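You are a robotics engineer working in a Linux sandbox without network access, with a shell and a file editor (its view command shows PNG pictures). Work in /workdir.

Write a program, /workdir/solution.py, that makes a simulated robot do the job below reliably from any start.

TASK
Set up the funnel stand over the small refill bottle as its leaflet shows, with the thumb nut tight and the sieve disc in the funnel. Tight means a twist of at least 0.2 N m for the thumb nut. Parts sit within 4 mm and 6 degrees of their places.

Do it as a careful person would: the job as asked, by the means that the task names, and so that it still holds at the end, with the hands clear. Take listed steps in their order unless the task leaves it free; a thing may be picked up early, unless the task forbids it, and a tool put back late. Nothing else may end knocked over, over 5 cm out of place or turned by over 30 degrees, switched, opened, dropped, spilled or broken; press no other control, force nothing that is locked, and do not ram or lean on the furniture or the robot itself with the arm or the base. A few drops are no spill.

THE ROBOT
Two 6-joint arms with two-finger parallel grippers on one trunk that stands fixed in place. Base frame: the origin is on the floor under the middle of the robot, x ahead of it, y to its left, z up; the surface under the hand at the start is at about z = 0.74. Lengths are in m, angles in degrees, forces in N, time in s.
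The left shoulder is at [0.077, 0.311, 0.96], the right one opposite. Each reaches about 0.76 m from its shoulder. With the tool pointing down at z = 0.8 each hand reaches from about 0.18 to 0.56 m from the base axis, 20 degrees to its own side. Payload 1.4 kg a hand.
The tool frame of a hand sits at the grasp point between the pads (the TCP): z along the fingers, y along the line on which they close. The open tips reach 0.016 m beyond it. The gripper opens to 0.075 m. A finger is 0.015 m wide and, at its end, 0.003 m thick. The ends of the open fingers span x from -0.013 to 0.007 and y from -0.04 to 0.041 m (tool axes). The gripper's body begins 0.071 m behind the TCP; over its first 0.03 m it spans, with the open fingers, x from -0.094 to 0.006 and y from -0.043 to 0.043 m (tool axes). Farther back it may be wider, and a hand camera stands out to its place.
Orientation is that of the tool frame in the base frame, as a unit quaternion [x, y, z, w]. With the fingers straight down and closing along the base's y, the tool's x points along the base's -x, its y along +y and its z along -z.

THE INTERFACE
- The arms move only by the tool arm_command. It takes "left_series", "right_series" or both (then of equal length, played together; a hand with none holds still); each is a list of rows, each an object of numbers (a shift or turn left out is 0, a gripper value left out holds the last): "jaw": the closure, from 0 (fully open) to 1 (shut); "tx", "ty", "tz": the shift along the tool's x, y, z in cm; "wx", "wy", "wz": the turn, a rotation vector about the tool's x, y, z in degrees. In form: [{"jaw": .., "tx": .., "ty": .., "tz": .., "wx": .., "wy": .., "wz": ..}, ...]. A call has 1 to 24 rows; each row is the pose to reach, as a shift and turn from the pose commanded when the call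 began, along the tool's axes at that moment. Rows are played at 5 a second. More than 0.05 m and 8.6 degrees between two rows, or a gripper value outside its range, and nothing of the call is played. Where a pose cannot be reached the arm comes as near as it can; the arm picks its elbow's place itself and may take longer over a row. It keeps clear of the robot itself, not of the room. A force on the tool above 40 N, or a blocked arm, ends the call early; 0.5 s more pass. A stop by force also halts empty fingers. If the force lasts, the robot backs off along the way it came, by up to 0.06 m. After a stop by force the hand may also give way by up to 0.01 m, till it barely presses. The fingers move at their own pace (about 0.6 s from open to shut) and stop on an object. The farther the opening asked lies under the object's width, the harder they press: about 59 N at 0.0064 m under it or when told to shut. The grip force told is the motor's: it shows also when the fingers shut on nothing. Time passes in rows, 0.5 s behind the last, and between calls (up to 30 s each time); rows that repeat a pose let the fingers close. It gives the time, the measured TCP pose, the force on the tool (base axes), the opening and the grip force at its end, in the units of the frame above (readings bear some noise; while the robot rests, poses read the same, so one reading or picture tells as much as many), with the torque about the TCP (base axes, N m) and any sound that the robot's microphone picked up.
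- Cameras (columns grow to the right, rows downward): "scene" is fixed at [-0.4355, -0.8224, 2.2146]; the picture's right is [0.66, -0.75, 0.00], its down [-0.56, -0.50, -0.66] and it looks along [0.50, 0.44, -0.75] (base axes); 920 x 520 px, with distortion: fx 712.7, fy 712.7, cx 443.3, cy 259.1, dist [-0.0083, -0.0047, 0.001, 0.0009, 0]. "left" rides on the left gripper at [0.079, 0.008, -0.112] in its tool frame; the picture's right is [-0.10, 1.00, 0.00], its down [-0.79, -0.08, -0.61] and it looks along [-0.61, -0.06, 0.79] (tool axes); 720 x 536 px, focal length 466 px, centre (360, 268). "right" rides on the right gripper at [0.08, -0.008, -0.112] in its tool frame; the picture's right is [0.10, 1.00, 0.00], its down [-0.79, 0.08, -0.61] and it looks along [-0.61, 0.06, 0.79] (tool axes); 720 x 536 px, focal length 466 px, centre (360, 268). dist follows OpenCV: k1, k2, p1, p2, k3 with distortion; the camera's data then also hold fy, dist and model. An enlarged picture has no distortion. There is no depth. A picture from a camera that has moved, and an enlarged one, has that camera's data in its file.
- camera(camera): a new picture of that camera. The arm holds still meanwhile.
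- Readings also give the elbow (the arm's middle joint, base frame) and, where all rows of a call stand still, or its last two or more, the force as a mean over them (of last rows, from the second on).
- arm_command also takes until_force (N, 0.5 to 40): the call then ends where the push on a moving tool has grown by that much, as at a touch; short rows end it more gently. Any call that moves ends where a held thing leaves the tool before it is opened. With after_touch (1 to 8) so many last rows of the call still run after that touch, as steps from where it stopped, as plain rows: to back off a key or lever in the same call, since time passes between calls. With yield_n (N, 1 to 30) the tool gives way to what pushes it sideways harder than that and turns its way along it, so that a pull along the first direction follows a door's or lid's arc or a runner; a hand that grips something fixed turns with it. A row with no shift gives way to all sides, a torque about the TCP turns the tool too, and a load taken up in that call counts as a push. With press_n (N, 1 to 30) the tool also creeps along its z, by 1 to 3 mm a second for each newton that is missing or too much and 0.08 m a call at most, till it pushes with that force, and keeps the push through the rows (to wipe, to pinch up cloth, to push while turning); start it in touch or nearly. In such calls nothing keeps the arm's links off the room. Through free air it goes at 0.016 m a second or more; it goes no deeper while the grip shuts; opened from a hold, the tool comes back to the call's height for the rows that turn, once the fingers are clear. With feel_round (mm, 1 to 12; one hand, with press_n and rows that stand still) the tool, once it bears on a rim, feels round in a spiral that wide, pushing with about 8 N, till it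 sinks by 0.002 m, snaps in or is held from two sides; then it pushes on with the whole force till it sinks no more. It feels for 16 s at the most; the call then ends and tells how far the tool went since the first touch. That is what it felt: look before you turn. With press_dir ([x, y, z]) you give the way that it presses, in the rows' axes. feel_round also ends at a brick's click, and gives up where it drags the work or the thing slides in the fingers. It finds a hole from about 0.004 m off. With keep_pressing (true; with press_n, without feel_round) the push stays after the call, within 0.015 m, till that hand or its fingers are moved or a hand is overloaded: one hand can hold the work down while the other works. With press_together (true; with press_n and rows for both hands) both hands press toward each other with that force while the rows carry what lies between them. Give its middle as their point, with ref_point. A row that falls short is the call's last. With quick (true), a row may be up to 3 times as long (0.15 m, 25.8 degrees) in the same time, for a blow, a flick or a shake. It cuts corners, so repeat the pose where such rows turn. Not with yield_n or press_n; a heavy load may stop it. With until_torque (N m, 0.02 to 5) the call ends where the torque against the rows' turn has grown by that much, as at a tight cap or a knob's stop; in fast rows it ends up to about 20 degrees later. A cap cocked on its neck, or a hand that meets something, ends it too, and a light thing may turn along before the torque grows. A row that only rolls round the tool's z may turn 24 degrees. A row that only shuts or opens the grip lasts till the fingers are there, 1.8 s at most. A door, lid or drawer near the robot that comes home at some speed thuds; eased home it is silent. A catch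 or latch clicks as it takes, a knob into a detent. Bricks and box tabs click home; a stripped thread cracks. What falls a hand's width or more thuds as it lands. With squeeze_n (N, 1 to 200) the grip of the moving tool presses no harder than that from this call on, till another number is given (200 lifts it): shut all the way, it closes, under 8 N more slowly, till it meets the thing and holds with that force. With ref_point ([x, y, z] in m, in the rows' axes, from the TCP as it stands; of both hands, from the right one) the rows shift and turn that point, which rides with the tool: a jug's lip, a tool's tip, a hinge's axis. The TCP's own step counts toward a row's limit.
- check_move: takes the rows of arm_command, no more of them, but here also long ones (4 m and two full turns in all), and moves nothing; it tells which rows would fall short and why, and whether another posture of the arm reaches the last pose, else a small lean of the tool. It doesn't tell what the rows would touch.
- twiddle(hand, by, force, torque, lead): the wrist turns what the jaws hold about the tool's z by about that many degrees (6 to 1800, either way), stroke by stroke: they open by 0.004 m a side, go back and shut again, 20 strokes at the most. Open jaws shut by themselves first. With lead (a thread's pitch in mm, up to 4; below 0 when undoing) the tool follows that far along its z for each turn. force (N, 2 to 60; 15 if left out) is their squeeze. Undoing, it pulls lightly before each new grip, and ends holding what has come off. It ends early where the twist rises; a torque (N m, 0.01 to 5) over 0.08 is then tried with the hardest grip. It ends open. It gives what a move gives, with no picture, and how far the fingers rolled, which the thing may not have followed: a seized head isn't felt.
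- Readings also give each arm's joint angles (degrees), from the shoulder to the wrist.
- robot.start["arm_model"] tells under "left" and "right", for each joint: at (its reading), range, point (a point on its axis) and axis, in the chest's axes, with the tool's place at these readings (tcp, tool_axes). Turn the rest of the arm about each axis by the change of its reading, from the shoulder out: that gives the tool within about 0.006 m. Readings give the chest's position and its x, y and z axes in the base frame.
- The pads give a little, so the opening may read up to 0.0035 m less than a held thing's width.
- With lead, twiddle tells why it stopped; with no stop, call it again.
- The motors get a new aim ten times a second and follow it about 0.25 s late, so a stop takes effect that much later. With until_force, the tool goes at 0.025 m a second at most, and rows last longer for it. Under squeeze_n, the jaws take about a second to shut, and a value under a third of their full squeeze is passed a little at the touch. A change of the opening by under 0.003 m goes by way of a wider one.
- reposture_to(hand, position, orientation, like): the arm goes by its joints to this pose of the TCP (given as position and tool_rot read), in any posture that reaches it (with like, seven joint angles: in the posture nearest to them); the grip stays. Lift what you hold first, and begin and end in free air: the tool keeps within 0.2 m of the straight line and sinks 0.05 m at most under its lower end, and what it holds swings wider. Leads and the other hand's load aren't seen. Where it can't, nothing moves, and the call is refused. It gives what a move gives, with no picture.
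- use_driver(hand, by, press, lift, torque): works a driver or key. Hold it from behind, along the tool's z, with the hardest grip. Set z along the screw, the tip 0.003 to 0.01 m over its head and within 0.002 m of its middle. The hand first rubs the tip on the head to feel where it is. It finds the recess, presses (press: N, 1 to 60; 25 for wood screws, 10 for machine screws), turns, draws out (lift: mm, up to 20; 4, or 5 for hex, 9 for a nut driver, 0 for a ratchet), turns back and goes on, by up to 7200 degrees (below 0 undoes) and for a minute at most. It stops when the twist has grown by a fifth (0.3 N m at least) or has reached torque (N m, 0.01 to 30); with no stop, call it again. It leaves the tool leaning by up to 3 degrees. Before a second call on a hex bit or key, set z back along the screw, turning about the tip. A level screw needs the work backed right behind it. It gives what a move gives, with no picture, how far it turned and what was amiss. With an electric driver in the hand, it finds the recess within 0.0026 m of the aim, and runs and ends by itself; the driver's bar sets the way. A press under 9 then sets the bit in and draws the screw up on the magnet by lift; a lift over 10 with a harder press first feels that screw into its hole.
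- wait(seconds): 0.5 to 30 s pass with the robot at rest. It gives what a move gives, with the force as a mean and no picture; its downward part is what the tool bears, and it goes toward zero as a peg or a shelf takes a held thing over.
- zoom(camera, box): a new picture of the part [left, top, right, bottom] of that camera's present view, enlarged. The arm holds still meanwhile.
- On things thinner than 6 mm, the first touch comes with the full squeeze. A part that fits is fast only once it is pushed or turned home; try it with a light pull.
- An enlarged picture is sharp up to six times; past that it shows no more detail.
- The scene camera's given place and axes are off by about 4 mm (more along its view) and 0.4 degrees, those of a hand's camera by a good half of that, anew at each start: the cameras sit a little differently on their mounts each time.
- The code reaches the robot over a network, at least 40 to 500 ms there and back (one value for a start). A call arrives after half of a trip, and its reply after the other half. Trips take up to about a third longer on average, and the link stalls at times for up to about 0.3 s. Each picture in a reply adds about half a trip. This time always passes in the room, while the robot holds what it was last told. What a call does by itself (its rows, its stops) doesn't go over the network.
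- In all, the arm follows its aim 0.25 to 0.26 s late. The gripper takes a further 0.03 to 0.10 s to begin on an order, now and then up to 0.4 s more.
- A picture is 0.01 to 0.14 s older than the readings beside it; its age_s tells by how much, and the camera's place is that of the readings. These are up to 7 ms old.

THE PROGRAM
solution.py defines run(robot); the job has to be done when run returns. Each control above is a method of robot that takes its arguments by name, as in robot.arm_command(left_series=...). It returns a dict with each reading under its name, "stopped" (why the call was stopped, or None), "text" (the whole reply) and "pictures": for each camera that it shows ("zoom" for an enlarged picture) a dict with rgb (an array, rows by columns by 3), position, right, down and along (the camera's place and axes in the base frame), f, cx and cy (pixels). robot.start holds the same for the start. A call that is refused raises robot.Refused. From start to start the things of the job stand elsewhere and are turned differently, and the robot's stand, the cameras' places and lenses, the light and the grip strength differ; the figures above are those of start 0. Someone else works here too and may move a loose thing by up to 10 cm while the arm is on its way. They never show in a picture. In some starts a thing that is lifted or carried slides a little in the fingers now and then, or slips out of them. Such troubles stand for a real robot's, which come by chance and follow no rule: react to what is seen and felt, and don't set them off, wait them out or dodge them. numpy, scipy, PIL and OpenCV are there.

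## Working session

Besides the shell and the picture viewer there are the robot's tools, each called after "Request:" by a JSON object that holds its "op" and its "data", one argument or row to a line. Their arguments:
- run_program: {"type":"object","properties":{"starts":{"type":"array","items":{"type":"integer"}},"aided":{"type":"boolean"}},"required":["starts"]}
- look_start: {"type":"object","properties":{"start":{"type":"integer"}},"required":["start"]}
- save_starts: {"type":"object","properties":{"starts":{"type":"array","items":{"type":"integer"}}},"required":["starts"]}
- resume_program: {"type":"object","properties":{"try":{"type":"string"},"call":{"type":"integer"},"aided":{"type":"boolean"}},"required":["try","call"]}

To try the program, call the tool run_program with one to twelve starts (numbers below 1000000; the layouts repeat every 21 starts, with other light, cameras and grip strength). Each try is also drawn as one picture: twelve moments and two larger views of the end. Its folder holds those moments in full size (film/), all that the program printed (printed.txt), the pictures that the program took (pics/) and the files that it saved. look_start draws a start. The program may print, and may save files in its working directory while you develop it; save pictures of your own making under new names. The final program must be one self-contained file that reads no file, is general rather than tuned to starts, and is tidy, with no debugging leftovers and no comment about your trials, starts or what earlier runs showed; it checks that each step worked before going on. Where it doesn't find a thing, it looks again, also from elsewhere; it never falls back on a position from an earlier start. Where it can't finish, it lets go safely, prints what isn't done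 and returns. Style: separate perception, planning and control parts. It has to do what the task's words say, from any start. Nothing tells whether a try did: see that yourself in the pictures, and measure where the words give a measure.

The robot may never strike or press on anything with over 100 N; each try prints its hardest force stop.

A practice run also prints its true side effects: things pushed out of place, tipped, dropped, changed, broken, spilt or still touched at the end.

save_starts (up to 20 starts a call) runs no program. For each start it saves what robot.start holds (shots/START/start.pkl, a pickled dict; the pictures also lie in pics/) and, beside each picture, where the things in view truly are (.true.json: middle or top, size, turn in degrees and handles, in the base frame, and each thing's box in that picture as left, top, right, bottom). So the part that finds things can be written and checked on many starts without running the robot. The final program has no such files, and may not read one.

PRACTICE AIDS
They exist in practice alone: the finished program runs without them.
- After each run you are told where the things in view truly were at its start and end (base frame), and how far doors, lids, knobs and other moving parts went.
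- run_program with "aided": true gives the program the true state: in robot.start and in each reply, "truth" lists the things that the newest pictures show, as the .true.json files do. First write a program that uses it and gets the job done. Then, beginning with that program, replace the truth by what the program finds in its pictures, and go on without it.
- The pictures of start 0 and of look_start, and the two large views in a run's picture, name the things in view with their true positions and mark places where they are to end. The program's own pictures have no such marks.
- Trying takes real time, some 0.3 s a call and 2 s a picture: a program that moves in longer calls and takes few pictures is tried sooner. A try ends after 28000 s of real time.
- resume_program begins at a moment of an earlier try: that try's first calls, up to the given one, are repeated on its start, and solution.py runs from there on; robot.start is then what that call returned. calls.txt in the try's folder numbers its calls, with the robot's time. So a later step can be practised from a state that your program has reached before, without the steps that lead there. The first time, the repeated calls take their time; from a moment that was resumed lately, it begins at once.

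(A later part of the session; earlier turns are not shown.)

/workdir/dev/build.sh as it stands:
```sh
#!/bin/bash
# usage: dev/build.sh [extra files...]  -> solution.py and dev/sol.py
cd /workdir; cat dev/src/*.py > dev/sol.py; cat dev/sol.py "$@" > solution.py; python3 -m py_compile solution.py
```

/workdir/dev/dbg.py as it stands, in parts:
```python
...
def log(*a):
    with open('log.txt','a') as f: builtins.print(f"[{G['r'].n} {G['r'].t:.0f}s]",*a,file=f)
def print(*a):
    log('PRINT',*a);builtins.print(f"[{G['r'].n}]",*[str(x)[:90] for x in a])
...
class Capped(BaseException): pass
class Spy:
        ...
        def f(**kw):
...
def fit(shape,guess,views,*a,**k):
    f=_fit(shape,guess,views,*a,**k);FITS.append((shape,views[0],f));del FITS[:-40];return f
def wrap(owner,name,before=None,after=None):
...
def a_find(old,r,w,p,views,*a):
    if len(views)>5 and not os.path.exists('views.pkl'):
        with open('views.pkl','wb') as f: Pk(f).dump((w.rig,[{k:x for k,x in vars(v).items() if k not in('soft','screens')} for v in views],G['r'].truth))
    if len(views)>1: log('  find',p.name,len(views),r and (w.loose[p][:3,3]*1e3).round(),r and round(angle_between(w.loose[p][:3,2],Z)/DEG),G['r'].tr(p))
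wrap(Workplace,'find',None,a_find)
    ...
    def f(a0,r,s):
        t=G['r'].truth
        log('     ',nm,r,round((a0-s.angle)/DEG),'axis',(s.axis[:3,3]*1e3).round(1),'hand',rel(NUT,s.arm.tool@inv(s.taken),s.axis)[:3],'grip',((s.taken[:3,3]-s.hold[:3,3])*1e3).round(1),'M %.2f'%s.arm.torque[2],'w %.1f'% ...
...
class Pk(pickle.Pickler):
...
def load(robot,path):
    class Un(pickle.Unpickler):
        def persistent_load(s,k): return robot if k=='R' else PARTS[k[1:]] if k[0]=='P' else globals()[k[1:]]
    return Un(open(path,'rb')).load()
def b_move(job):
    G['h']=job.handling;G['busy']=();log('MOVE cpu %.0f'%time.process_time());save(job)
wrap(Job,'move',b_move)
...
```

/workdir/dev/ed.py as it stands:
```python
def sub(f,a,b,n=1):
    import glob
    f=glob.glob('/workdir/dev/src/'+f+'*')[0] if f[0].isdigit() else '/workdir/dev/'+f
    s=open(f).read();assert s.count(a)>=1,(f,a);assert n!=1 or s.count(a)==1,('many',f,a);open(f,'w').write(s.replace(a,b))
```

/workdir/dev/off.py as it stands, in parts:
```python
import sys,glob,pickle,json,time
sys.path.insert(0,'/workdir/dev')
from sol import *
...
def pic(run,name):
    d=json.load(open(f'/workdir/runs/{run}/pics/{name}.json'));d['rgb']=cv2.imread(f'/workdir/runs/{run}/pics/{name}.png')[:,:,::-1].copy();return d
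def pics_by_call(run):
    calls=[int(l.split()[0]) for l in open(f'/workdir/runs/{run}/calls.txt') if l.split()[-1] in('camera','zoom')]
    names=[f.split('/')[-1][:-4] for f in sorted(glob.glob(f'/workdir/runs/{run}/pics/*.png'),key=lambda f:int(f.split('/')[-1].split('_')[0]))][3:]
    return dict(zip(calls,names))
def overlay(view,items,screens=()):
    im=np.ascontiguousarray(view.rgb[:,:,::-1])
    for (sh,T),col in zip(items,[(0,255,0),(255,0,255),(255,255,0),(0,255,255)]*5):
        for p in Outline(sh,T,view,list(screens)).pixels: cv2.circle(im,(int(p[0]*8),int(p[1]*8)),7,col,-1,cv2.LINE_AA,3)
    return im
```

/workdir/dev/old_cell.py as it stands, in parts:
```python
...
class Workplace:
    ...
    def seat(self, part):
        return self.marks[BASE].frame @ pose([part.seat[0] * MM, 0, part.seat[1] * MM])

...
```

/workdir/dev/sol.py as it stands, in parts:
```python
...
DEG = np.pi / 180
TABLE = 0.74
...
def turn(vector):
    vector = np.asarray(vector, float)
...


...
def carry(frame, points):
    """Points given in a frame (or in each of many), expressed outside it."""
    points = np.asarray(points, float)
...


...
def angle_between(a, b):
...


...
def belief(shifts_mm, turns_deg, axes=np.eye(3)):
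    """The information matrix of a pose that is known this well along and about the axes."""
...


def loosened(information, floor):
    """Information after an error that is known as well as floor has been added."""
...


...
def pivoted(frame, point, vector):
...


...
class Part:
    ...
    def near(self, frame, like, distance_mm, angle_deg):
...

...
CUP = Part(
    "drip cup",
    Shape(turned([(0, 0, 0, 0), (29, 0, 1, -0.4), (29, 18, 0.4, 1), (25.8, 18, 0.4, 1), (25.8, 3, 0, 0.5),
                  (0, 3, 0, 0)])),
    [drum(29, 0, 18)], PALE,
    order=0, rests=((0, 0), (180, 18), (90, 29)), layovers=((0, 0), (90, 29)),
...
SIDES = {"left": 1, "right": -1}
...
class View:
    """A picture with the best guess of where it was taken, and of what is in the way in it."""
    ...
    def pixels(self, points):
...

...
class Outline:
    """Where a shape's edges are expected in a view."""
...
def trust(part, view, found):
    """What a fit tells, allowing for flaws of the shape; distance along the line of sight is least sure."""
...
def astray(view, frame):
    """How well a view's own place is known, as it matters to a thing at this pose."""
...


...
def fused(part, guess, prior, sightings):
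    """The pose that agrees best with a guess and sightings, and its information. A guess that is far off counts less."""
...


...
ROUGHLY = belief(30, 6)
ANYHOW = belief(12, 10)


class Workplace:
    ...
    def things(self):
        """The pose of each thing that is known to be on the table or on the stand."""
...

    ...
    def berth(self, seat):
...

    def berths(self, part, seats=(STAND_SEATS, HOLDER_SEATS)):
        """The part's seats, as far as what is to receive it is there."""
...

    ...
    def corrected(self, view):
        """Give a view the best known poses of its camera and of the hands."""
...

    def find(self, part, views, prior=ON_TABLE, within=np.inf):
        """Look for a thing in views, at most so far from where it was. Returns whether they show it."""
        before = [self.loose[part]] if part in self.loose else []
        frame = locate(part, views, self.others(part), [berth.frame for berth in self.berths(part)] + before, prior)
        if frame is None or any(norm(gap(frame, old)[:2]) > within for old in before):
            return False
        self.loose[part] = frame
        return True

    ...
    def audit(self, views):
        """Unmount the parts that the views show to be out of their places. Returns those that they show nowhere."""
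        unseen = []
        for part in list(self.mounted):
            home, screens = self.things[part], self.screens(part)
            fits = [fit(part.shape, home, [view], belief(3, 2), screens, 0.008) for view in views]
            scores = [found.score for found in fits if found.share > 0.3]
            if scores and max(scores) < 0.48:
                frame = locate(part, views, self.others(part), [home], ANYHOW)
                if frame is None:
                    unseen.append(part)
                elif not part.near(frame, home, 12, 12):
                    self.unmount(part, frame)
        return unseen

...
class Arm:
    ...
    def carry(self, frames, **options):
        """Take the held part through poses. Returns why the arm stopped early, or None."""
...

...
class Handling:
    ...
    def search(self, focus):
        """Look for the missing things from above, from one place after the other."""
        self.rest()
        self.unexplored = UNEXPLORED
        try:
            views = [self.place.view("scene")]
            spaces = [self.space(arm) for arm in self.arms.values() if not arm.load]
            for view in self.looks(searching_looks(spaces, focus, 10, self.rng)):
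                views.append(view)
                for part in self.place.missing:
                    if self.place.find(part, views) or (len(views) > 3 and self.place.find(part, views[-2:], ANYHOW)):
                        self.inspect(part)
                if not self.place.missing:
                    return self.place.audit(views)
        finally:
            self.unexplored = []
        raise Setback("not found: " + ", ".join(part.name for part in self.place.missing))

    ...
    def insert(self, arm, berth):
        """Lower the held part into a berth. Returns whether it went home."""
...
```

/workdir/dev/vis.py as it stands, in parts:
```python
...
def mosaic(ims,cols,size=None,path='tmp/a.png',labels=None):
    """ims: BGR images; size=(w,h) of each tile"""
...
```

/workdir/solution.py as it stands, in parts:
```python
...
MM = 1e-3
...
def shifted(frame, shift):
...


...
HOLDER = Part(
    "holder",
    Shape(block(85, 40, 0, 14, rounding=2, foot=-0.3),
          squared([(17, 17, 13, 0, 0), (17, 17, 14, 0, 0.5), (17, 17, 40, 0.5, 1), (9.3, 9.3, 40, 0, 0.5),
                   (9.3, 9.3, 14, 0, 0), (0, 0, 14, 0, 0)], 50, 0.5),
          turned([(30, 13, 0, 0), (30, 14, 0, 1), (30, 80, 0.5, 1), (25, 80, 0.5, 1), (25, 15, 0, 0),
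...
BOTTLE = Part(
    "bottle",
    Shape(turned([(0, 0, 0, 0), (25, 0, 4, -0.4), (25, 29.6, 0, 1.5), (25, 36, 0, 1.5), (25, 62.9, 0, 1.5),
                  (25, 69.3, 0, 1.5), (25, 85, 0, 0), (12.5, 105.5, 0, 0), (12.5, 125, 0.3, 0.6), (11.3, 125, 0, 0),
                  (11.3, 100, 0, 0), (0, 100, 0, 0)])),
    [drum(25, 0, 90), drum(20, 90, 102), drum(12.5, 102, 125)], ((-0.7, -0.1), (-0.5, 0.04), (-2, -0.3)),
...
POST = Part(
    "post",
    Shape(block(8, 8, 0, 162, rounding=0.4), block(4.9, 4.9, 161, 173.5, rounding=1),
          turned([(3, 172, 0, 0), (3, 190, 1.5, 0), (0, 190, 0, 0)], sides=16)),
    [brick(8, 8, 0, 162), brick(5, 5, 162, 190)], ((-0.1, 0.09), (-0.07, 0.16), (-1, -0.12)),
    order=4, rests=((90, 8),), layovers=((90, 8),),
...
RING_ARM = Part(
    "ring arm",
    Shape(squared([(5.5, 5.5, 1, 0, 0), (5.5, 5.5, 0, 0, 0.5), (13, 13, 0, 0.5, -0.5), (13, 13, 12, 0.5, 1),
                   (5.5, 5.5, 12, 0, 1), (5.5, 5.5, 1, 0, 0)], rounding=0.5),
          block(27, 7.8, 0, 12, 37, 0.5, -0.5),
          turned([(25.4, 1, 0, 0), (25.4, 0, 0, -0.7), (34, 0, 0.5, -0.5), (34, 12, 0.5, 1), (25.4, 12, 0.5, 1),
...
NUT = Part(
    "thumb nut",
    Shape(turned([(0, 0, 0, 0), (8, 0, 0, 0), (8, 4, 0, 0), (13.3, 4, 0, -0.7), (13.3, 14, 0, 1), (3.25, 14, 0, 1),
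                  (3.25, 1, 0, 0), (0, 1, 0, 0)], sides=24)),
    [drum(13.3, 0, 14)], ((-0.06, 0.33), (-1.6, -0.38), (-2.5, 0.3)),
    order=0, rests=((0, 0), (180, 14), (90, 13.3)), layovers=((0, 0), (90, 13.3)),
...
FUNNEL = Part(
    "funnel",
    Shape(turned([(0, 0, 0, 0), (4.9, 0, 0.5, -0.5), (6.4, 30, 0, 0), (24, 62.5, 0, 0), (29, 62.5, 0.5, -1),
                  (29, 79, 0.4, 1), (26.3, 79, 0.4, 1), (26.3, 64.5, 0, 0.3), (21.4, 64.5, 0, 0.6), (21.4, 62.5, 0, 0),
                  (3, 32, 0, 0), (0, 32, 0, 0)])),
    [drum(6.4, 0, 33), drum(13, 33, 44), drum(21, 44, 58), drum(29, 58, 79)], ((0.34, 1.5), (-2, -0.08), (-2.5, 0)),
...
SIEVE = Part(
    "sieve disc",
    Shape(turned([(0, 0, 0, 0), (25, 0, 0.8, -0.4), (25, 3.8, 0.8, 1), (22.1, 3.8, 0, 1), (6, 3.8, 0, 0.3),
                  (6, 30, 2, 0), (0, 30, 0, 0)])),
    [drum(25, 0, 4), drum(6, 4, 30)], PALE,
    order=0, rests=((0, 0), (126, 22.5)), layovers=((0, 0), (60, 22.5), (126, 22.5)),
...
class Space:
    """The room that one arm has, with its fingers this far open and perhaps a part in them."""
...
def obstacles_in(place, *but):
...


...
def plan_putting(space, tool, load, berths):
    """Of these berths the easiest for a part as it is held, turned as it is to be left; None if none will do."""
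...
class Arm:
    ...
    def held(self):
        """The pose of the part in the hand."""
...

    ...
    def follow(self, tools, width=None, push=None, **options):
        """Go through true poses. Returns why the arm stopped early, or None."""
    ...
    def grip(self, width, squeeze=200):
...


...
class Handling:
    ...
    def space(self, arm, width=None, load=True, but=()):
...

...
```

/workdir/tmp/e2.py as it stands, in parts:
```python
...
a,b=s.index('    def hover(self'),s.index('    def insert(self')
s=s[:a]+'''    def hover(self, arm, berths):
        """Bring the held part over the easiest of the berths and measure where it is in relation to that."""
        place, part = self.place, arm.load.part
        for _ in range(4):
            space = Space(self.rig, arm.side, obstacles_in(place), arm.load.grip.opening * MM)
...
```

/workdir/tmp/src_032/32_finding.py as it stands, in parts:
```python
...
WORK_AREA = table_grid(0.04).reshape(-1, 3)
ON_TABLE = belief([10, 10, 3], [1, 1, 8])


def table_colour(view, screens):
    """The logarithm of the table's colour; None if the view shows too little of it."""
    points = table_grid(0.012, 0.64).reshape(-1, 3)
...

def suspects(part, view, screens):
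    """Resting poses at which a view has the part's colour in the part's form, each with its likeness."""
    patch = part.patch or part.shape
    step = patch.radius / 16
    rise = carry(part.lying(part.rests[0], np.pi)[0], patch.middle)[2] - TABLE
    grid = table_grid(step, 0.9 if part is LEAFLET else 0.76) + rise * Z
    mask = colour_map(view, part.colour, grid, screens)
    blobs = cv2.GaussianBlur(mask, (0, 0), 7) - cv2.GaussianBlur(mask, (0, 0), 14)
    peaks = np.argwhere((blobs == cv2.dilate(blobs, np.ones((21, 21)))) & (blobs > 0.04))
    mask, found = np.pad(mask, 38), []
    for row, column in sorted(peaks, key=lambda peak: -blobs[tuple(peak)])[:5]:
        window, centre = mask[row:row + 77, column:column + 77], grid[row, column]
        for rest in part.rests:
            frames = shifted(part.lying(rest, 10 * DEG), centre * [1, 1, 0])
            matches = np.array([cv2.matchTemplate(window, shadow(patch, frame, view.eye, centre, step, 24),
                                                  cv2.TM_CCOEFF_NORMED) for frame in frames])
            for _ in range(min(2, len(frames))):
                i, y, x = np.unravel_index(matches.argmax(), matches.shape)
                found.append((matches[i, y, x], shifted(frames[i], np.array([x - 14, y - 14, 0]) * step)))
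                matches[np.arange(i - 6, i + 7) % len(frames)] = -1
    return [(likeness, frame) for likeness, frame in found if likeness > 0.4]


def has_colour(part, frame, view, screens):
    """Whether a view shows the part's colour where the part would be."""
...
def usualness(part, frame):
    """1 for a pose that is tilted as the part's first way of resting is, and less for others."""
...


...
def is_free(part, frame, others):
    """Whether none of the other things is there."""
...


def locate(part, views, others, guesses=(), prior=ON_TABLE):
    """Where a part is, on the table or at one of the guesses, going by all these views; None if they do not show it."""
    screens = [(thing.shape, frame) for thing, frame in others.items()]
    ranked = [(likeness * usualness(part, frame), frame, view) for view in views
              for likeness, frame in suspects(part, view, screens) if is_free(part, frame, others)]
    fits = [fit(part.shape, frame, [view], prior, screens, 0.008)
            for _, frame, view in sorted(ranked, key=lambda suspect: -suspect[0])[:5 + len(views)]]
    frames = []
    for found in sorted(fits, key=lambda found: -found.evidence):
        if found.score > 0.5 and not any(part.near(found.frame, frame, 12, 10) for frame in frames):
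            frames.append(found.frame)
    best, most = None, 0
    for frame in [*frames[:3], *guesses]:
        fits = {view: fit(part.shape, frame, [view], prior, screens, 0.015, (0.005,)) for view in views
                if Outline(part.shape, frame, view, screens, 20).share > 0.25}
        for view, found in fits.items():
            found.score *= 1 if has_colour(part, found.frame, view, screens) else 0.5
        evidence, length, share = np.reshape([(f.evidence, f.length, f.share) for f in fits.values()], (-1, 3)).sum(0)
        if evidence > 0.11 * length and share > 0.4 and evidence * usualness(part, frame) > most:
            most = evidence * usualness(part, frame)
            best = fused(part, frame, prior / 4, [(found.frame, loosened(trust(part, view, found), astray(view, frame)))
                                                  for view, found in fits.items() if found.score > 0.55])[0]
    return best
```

View /workdir/tmp/a.png

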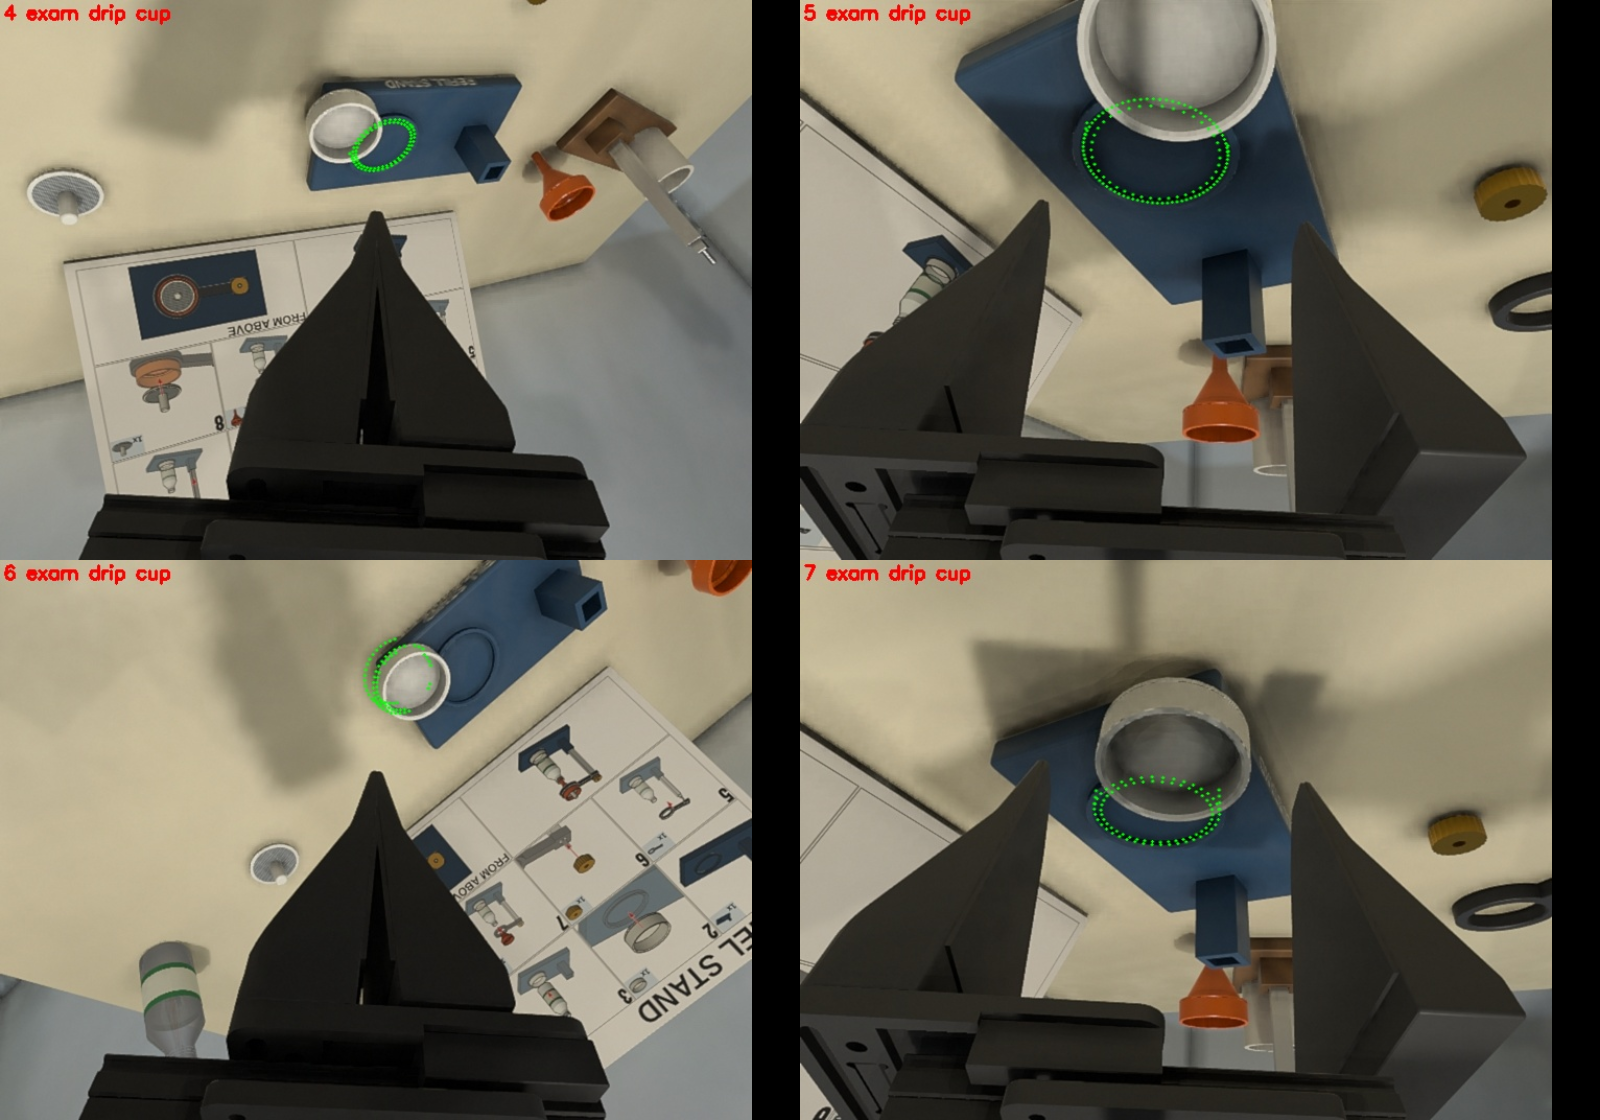

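```bash
cd /workdir; for r in 026 027 028 029 030 031 032; do echo "$r: $(ls -d runs/${r}_* | wc -l) tries"; grep -H "no longer in the\|heard: thud" runs/${r}_*/log.txt | cut -c1-130; done
```

```text
026: 6 tries
027: 9 tries
028: 1 tries
029: 4 tries
runs/029_start0/log.txt:[3547 4735s] PRINT Setback: the thumb nut is no longer in the fingers.
runs/029_start5/log.txt:[7192 8541s] PRINT Setback: the thumb nut is no longer in the fingers.
030: 8 tries
runs/030_start0/log.txt:[180 461s] PRINT Setback: the ring arm is no longer in the fingers.
runs/030_start0/log.txt:[230 580s] PRINT Setback: the ring arm is no longer in the fingers.
runs/030_start12/log.txt:[163 374s] PRINT Setback: the ring arm is no longer in the fingers.
runs/030_start12/log.txt:[180 422s] PRINT Setback: the ring arm is no longer in the fingers.
031: 12 tries
runs/031_start11/log.txt:[205 422s] PRINT Setback: the thumb nut is no longer in the fingers.
runs/031_start6/log.txt:[251 558s]    TEXT ['heard: thud', 'stopped in row 12 (left hand): the held thing left the tool; the comma
runs/031_start6/log.txt:[251 558s] PRINT Setback: the ring arm is no longer in the fingers.
032: 12 tries
runs/032_start1/log.txt:[237 676s]    TEXT ['heard: thud', 'stopped in row 15 (left hand): the held thing left the tool; the comma
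runs/032_start1/log.txt:[237 676s] PRINT Setback: the thumb nut is no longer in the fingers.
runs/032_start6/log.txt:[509 1071s] PRINT Setback: the thumb nut is no longer in the fingers.
grep: runs/027_*/log.txt: No such file or directory
```

```bash
cd /workdir; cp -r dev/src tmp/src_033; cat > tmp/e1.py <<'EOF'
import sys;sys.path.insert(0,'/workdir/dev')
from ed import sub
sub('32','''ON_TABLE = belief([10, 10, 3], [1, 1, 8])
''','''ON_TABLE = belief([10, 10, 3], [1, 1, 8])
ANYHOW = belief(12, 10)
PERCH = 0.02        # how much higher a part lies that has fallen on the base or on another thing
TIPPINGS = [0 * X, *(turn(np.outer(np.arange(6) * 60 * DEG, Z)) @ X * 24 * DEG)]
''')
sub('40','''ANYHOW = belief(12, 10)
''','')
sub('32','''def suspects(part, view, screens):
    """Resting poses at which a view has the part's colour in the part's form, each with its likeness."""''',
'''def suspects(part, view, screens, level):
    """Resting poses at a level over the table where a view has the part's colour in its form, with their likeness."""''')
sub('32','0.76) + rise * Z','0.76) + (rise + level) * Z')
sub('32','centre * [1, 1, 0])','centre - (TABLE + rise) * Z)')
s=open('/workdir/dev/src/32_finding.py').read()
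s=s[:s.index('def locate(')]+'''def likely_poses(part, views, others, prior, levels=(0,), tippings=TIPPINGS[:1]):
    """The few distinct poses, starting from suspects at these levels, at which the part fits one of the views best."""
    screens = [(thing.shape, frame) for thing, frame in others.items()]
    ranked = [(likeness * usualness(part, frame), frame, view) for view in views for level in levels
              for likeness, frame in suspects(part, view, screens, level) if is_free(part, frame, others)]
    fits = [fit(part.shape, pivoted(frame, carry(frame, part.shape.middle), tipping), [view], prior, screens, 0.008)
            for _, frame, view in sorted(ranked, key=lambda suspect: -suspect[0])[:5 + len(views)] for tipping in tippings]
    frames = []
    for found in sorted(fits, key=lambda found: -found.evidence):
        if found.score > 0.5 and not any(part.near(found.frame, frame, 12, 10) for frame in frames):
            frames.append(found.frame)
    return frames[:3]


def weigh(part, frame, views, screens, prior):
    """How much the views speak for a part being about at a pose, and the pose that they then agree on."""
    fits = {view: fit(part.shape, frame, [view], prior, screens, 0.015, (0.005,)) for view in views
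            if Outline(part.shape, frame, view, screens, 20).share > 0.25}
    for view, found in fits.items():
        found.score *= 1 if has_colour(part, found.frame, view, screens) else 0.5
    evidence, length, share = np.reshape([(f.evidence, f.length, f.share) for f in fits.values()], (-1, 3)).sum(0)
    if evidence <= 0.11 * length or share <= 0.4:
        return 0, None
    sightings = [(found.frame, loosened(trust(part, view, found), astray(view, frame)))
                 for view, found in fits.items() if found.score > 0.55]
    return evidence * usualness(part, frame), fused(part, frame, prior / 4, sightings)[0]


def locate(part, views, others, guesses=(), prior=ON_TABLE, fallen=False):
    """Where a part is, going by all these views; None if they do not show it.

    It may be on the table or at one of the guesses, and if it has fallen, also on or against other things.
    """
    screens = [(thing.shape, frame) for thing, frame in others.items()]
    frames = [*likely_poses(part, views, others, prior), *guesses]
    verdicts = [weigh(part, frame, views, screens, prior) for frame in frames]
    if fallen:
        for frame in likely_poses(part, views[-2:], others, ANYHOW, (0, PERCH), TIPPINGS):
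            evidence, frame = weigh(part, frame, views, screens, 4 * ANYHOW)
            verdicts.append((0.9 * evidence, frame))
    return max(verdicts, key=lambda verdict: verdict[0], default=(0, None))[1]
'''
open('/workdir/dev/src/32_finding.py','w').write(s)
EOF
python3 tmp/e1.py; dev/build.sh dev/dbg.py; cat > tmp/v4.py <<'EOF'
import sys;sys.path.insert(0,'/workdir/dev')
from off import *
def views_at(run,h,calls):
    out=[];m=pics_by_call(run)
    for c in calls:
        name=m[c];cam=name.split('_')[1];v=View(cam,pic(run,name))
        v.hands=[(cam,v.told@inv(h.rig.mounts[cam]),0.0)] if cam in SIDES else []
        h.place.corrected(v);col=table_colour(v,h.place.screens());v.table_colour=col if col is not None else h.place.table_colours[cam];out.append(v)
    return out
if __name__=='__main__':
  for run,job in(('033_start9','job69'),('033_start1','job79')):
    h,_=load(f'{run}/{job}.pkl');m=pics_by_call(run);calls=[c for c in m if c>int(job[3:])][:7];vs=views_at(run,h,calls);print(calls,[v.camera for v in vs])
    others=h.place.others(CUP);ims=[]
    for n in range(2,7):
      for fallen in(0,1):
        t=time.time();f=locate(CUP,vs[:n],others,[b.frame for b in h.place.berths(CUP)],fallen=fallen)
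        print(n,fallen,None if f is None else ((carry(f,CUP.shape.middle)*1e3).round(),round(angle_between(f[:3,2],Z)/DEG)),round(time.time()-t,1))
EOF
python3 tmp/v4.py
```

```text
[72, 74, 78, 82, 85, 88, 90] ['scene', 'right', 'left', 'right', 'left', 'right', 'right']
2 0 None 0.9
2 1 (array([ 438., -229.,  767.]), 9) 3.4
3 0 None 1.2
3 1 (array([ 437., -230.,  768.]), 9) 3.6
4 0 None 1.3
4 1 (array([ 436., -230.,  770.]), 8) 4.0
5 0 None 1.5
5 1 (array([ 436., -230.,  770.]), 8) 4.1
6 0 None 1.9
6 1 (array([ 436., -230.,  770.]), 8) 4.8
[82, 85, 89, 92, 95, 97, 100] ['scene', 'left', 'right', 'right', 'right', 'right', 'right']
2 0 (array([411., -41., 751.]), 180) 0.9
2 1 (array([398., -35., 763.]), 25) 3.2
3 0 (array([406., -36., 755.]), 179) 1.2
3 1 (array([401., -36., 761.]), 25) 3.9
4 0 (array([406., -36., 755.]), 179) 1.6
4 1 (array([399., -36., 761.]), 25) 3.4
5 0 (array([406., -36., 755.]), 179) 1.5
5 1 (array([406., -36., 755.]), 179) 4.3
6 0 (array([406., -36., 755.]), 179) 2.3
6 1 (array([406., -36., 755.]), 179) 3.9
```

```bash
cd /workdir; cat > tmp/v5.py <<'EOF'
from v4 import *
run,job='033_start1','job79'
h,_=load(f'{run}/{job}.pkl');vs=views_at(run,h,[82, 85, 89, 92, 95, 97]);others=h.place.others(CUP);screens=h.place.screens(CUP)
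a=locate(CUP,vs[:4],others,fallen=0);b=locate(CUP,vs[:4],others,fallen=1);ims=[]
for fr,pr in((a,ON_TABLE),(b,4*ANYHOW)):
    print(weigh(CUP,fr,vs,screens,pr)[0])
    for v in vs[1:]:
        f=fit(CUP.shape,fr,[v],pr,screens,.015,(.005,));print(round(f.score,2),round(f.length),end=' | ')
        im=overlay(v,[(CUP.shape,f.frame)],screens);c=np.clip(v.pixels(fr[:3,3]).astype(int),110,v.size-110);ims.append(im[c[1]-110:c[1]+110,c[0]-110:c[0]+110])
    print()
print([ (f[:3,3]*1e3).round() for f in likely_poses(CUP,vs[-2:],others,ANYHOW,(0,PERCH),TIPPINGS)])
mosaic(ims,5,(330,330),'/workdir/tmp/a.png')
EOF
cd tmp; python3 v5.py
```

```text
0
0.74 32 | 0.6 28 | 0.45 62 | 0.43 33 | 0.44 62 | 
126.83921987534208
0.72 86 | 0.85 86 | 0.73 122 | 0.65 83 | 0.66 84 | 
[]
```

View /workdir/tmp/a.png

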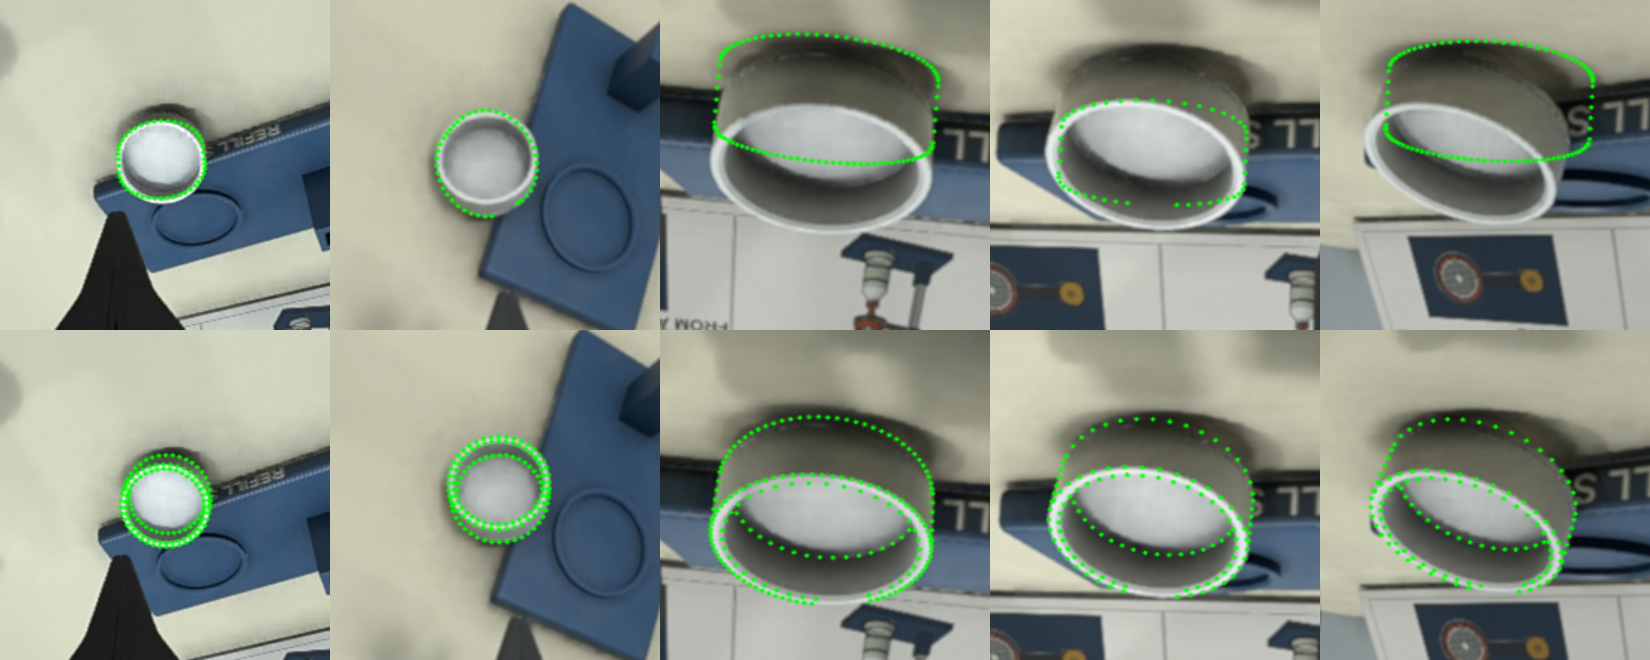

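```bash
cd /workdir; cat > tmp/e1.py <<'EOF'
import sys;sys.path.insert(0,'/workdir/dev')
from ed import sub
sub('32','likely_poses(part, views[-2:], others, ANYHOW','likely_poses(part, views, others, ANYHOW')
sub('40','def find(self, part, views, prior=ON_TABLE, within=np.inf):','def find(self, part, views, fallen=False, within=np.inf):')
sub('40','''        frame = locate(part, views, self.others(part), [berth.frame for berth in self.berths(part)] + before, prior)
''','''        guesses = [berth.frame for berth in self.berths(part)] + before
        frame = locate(part, views, self.others(part), guesses, fallen=fallen)
''')
sub('40','frame = locate(part, views, self.others(part), [home], ANYHOW)','frame = locate(part, views, self.others(part), [home], fallen=True)')
sub('70','if self.place.find(part, views) or (len(views) > 3 and self.place.find(part, views[-2:], ANYHOW)):','if self.place.find(part, views, fallen=bool(part.grips)):')
sub('dbg.py','''    if len(views)>1: log('  find',''','''    if len(views)>1 and G['r'].n>60:
        with open(f"find_{G.get('mv')}_{p.name.split()[-1]}.pkl",'wb') as f: Pk(f).dump((w.rig,[{k:x for k,x in vars(v).items() if k not in('soft','screens')} for v in views],G['r'].truth,w.others(p)))
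    if len(views)>1: log('  find',''')
sub('dbg.py',"G['busy']=();log(","G['busy']=();G['mv']=G['r'].n;log(")
EOF
python3 tmp/e1.py; dev/build.sh dev/dbg.py; cd tmp; python3 v4.py; grep -n "TIPPINGS =" ../solution.py; python3 -c "
import sys;sys.path.insert(0,'/workdir/dev')
from sol import *
print(np.round(TIPPINGS,2))"
```

```text
[72, 74, 78, 82, 85, 88, 90] ['scene', 'right', 'left', 'right', 'left', 'right', 'right']
2 0 None 0.7
2 1 (array([ 438., -229.,  767.]), 9) 2.3
3 0 None 0.7
3 1 (array([ 437., -230.,  768.]), 9) 2.8
4 0 None 0.9
4 1 (array([ 436., -230.,  770.]), 8) 3.7
5 0 None 1.3
5 1 (array([ 436., -230.,  770.]), 8) 4.5
6 0 None 1.4
6 1 (array([ 436., -230.,  770.]), 8) 5.3
[82, 85, 89, 92, 95, 97, 100] ['scene', 'left', 'right', 'right', 'right', 'right', 'right']
2 0 (array([411., -41., 751.]), 180) 0.7
2 1 (array([398., -35., 763.]), 25) 2.3
3 0 (array([406., -36., 755.]), 179) 0.9
3 1 (array([401., -36., 761.]), 25) 3.7
4 0 (array([406., -36., 755.]), 179) 1.4
4 1 (array([399., -36., 761.]), 25) 4.5
5 0 (array([406., -36., 755.]), 179) 1.6
5 1 (array([399., -36., 761.]), 25) 6.1
6 0 (array([406., -36., 755.]), 179) 2.3
6 1 (array([399., -37., 761.]), 25) 8.1
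762:TIPPINGS = [0 * X, *(turn(np.outer(np.arange(6) * 60 * DEG, Z)) @ X * 24 * DEG)]
[[ 0.    0.    0.  ]
 [ 0.42  0.    0.  ]
 [ 0.21  0.36  0.  ]
 [-0.21  0.36  0.  ]
 [-0.42  0.    0.  ]
 [-0.21 -0.36  0.  ]
 [ 0.21 -0.36  0.  ]]
```

```bash
cd /workdir; cat > dev/faults.py <<'EOF'


# ---------------------------------------------------------------- development only: forced drops
START=int(os.getcwd().split('start')[-1]) if 'start' in os.getcwd() else 0
FRNG=np.random.default_rng(START+SEED);DROPS=list(DROP_PARTS(START))
def b_put(h,arm,berths):
    part=arm.load.part
    if part in DROPS and berths[0].seat.receiver not in(None,HOLDER):
        DROPS.remove(part);b=plan_putting(Space(h.rig,arm.side,obstacles_in(h.place),arm.load.grip.opening*MM),arm.tool,arm.load,berths)
        route=b and h.space(arm).route(arm.tool,shifted(b.frame,b.hover*Z)@inv(arm.load.frame),.015)
        if route is None: return
        route=route[:max(1,int(len(route)*FRNG.uniform(.1,.9)))]
        route[-1]=pivoted(route[-1],route[-1][:3,3],FRNG.normal(size=3)*DROP_TILT*DEG);arm.follow(route)
        log('FAULT drop',part.name,(arm.held[:3,3]*1e3).round(),round(angle_between(arm.held[:3,2],Z)/DEG))
        arm.robot.arm_command(**{arm.side+'_series':[{'jaw':0}]*4});arm.grip(0)
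wrap(Handling,'put',b_put)
def b_stop(job):
    if STOP_AFTER in job.place.mounted: print('STOP');raise Capped()
wrap(Job,'move',b_stop)
EOF
cat > tmp/fa.py <<'EOF'

DROP_PARTS=lambda s:[(RING_ARM,NUT,CUP),(RING_ARM,NUT,SIEVE),(RING_ARM,NUT,FUNNEL),(CUP,BOTTLE,NUT),(POST,RING_ARM,SIEVE),(BOTTLE,POST,FUNNEL)][s%6]
DROP_TILT,STOP_AFTER,SEED=5,None,0
EOF
dev/build.sh dev/dbg.py tmp/fa.py dev/faults.py; python3 -c "
import solution"
```

```text
(no output)
```

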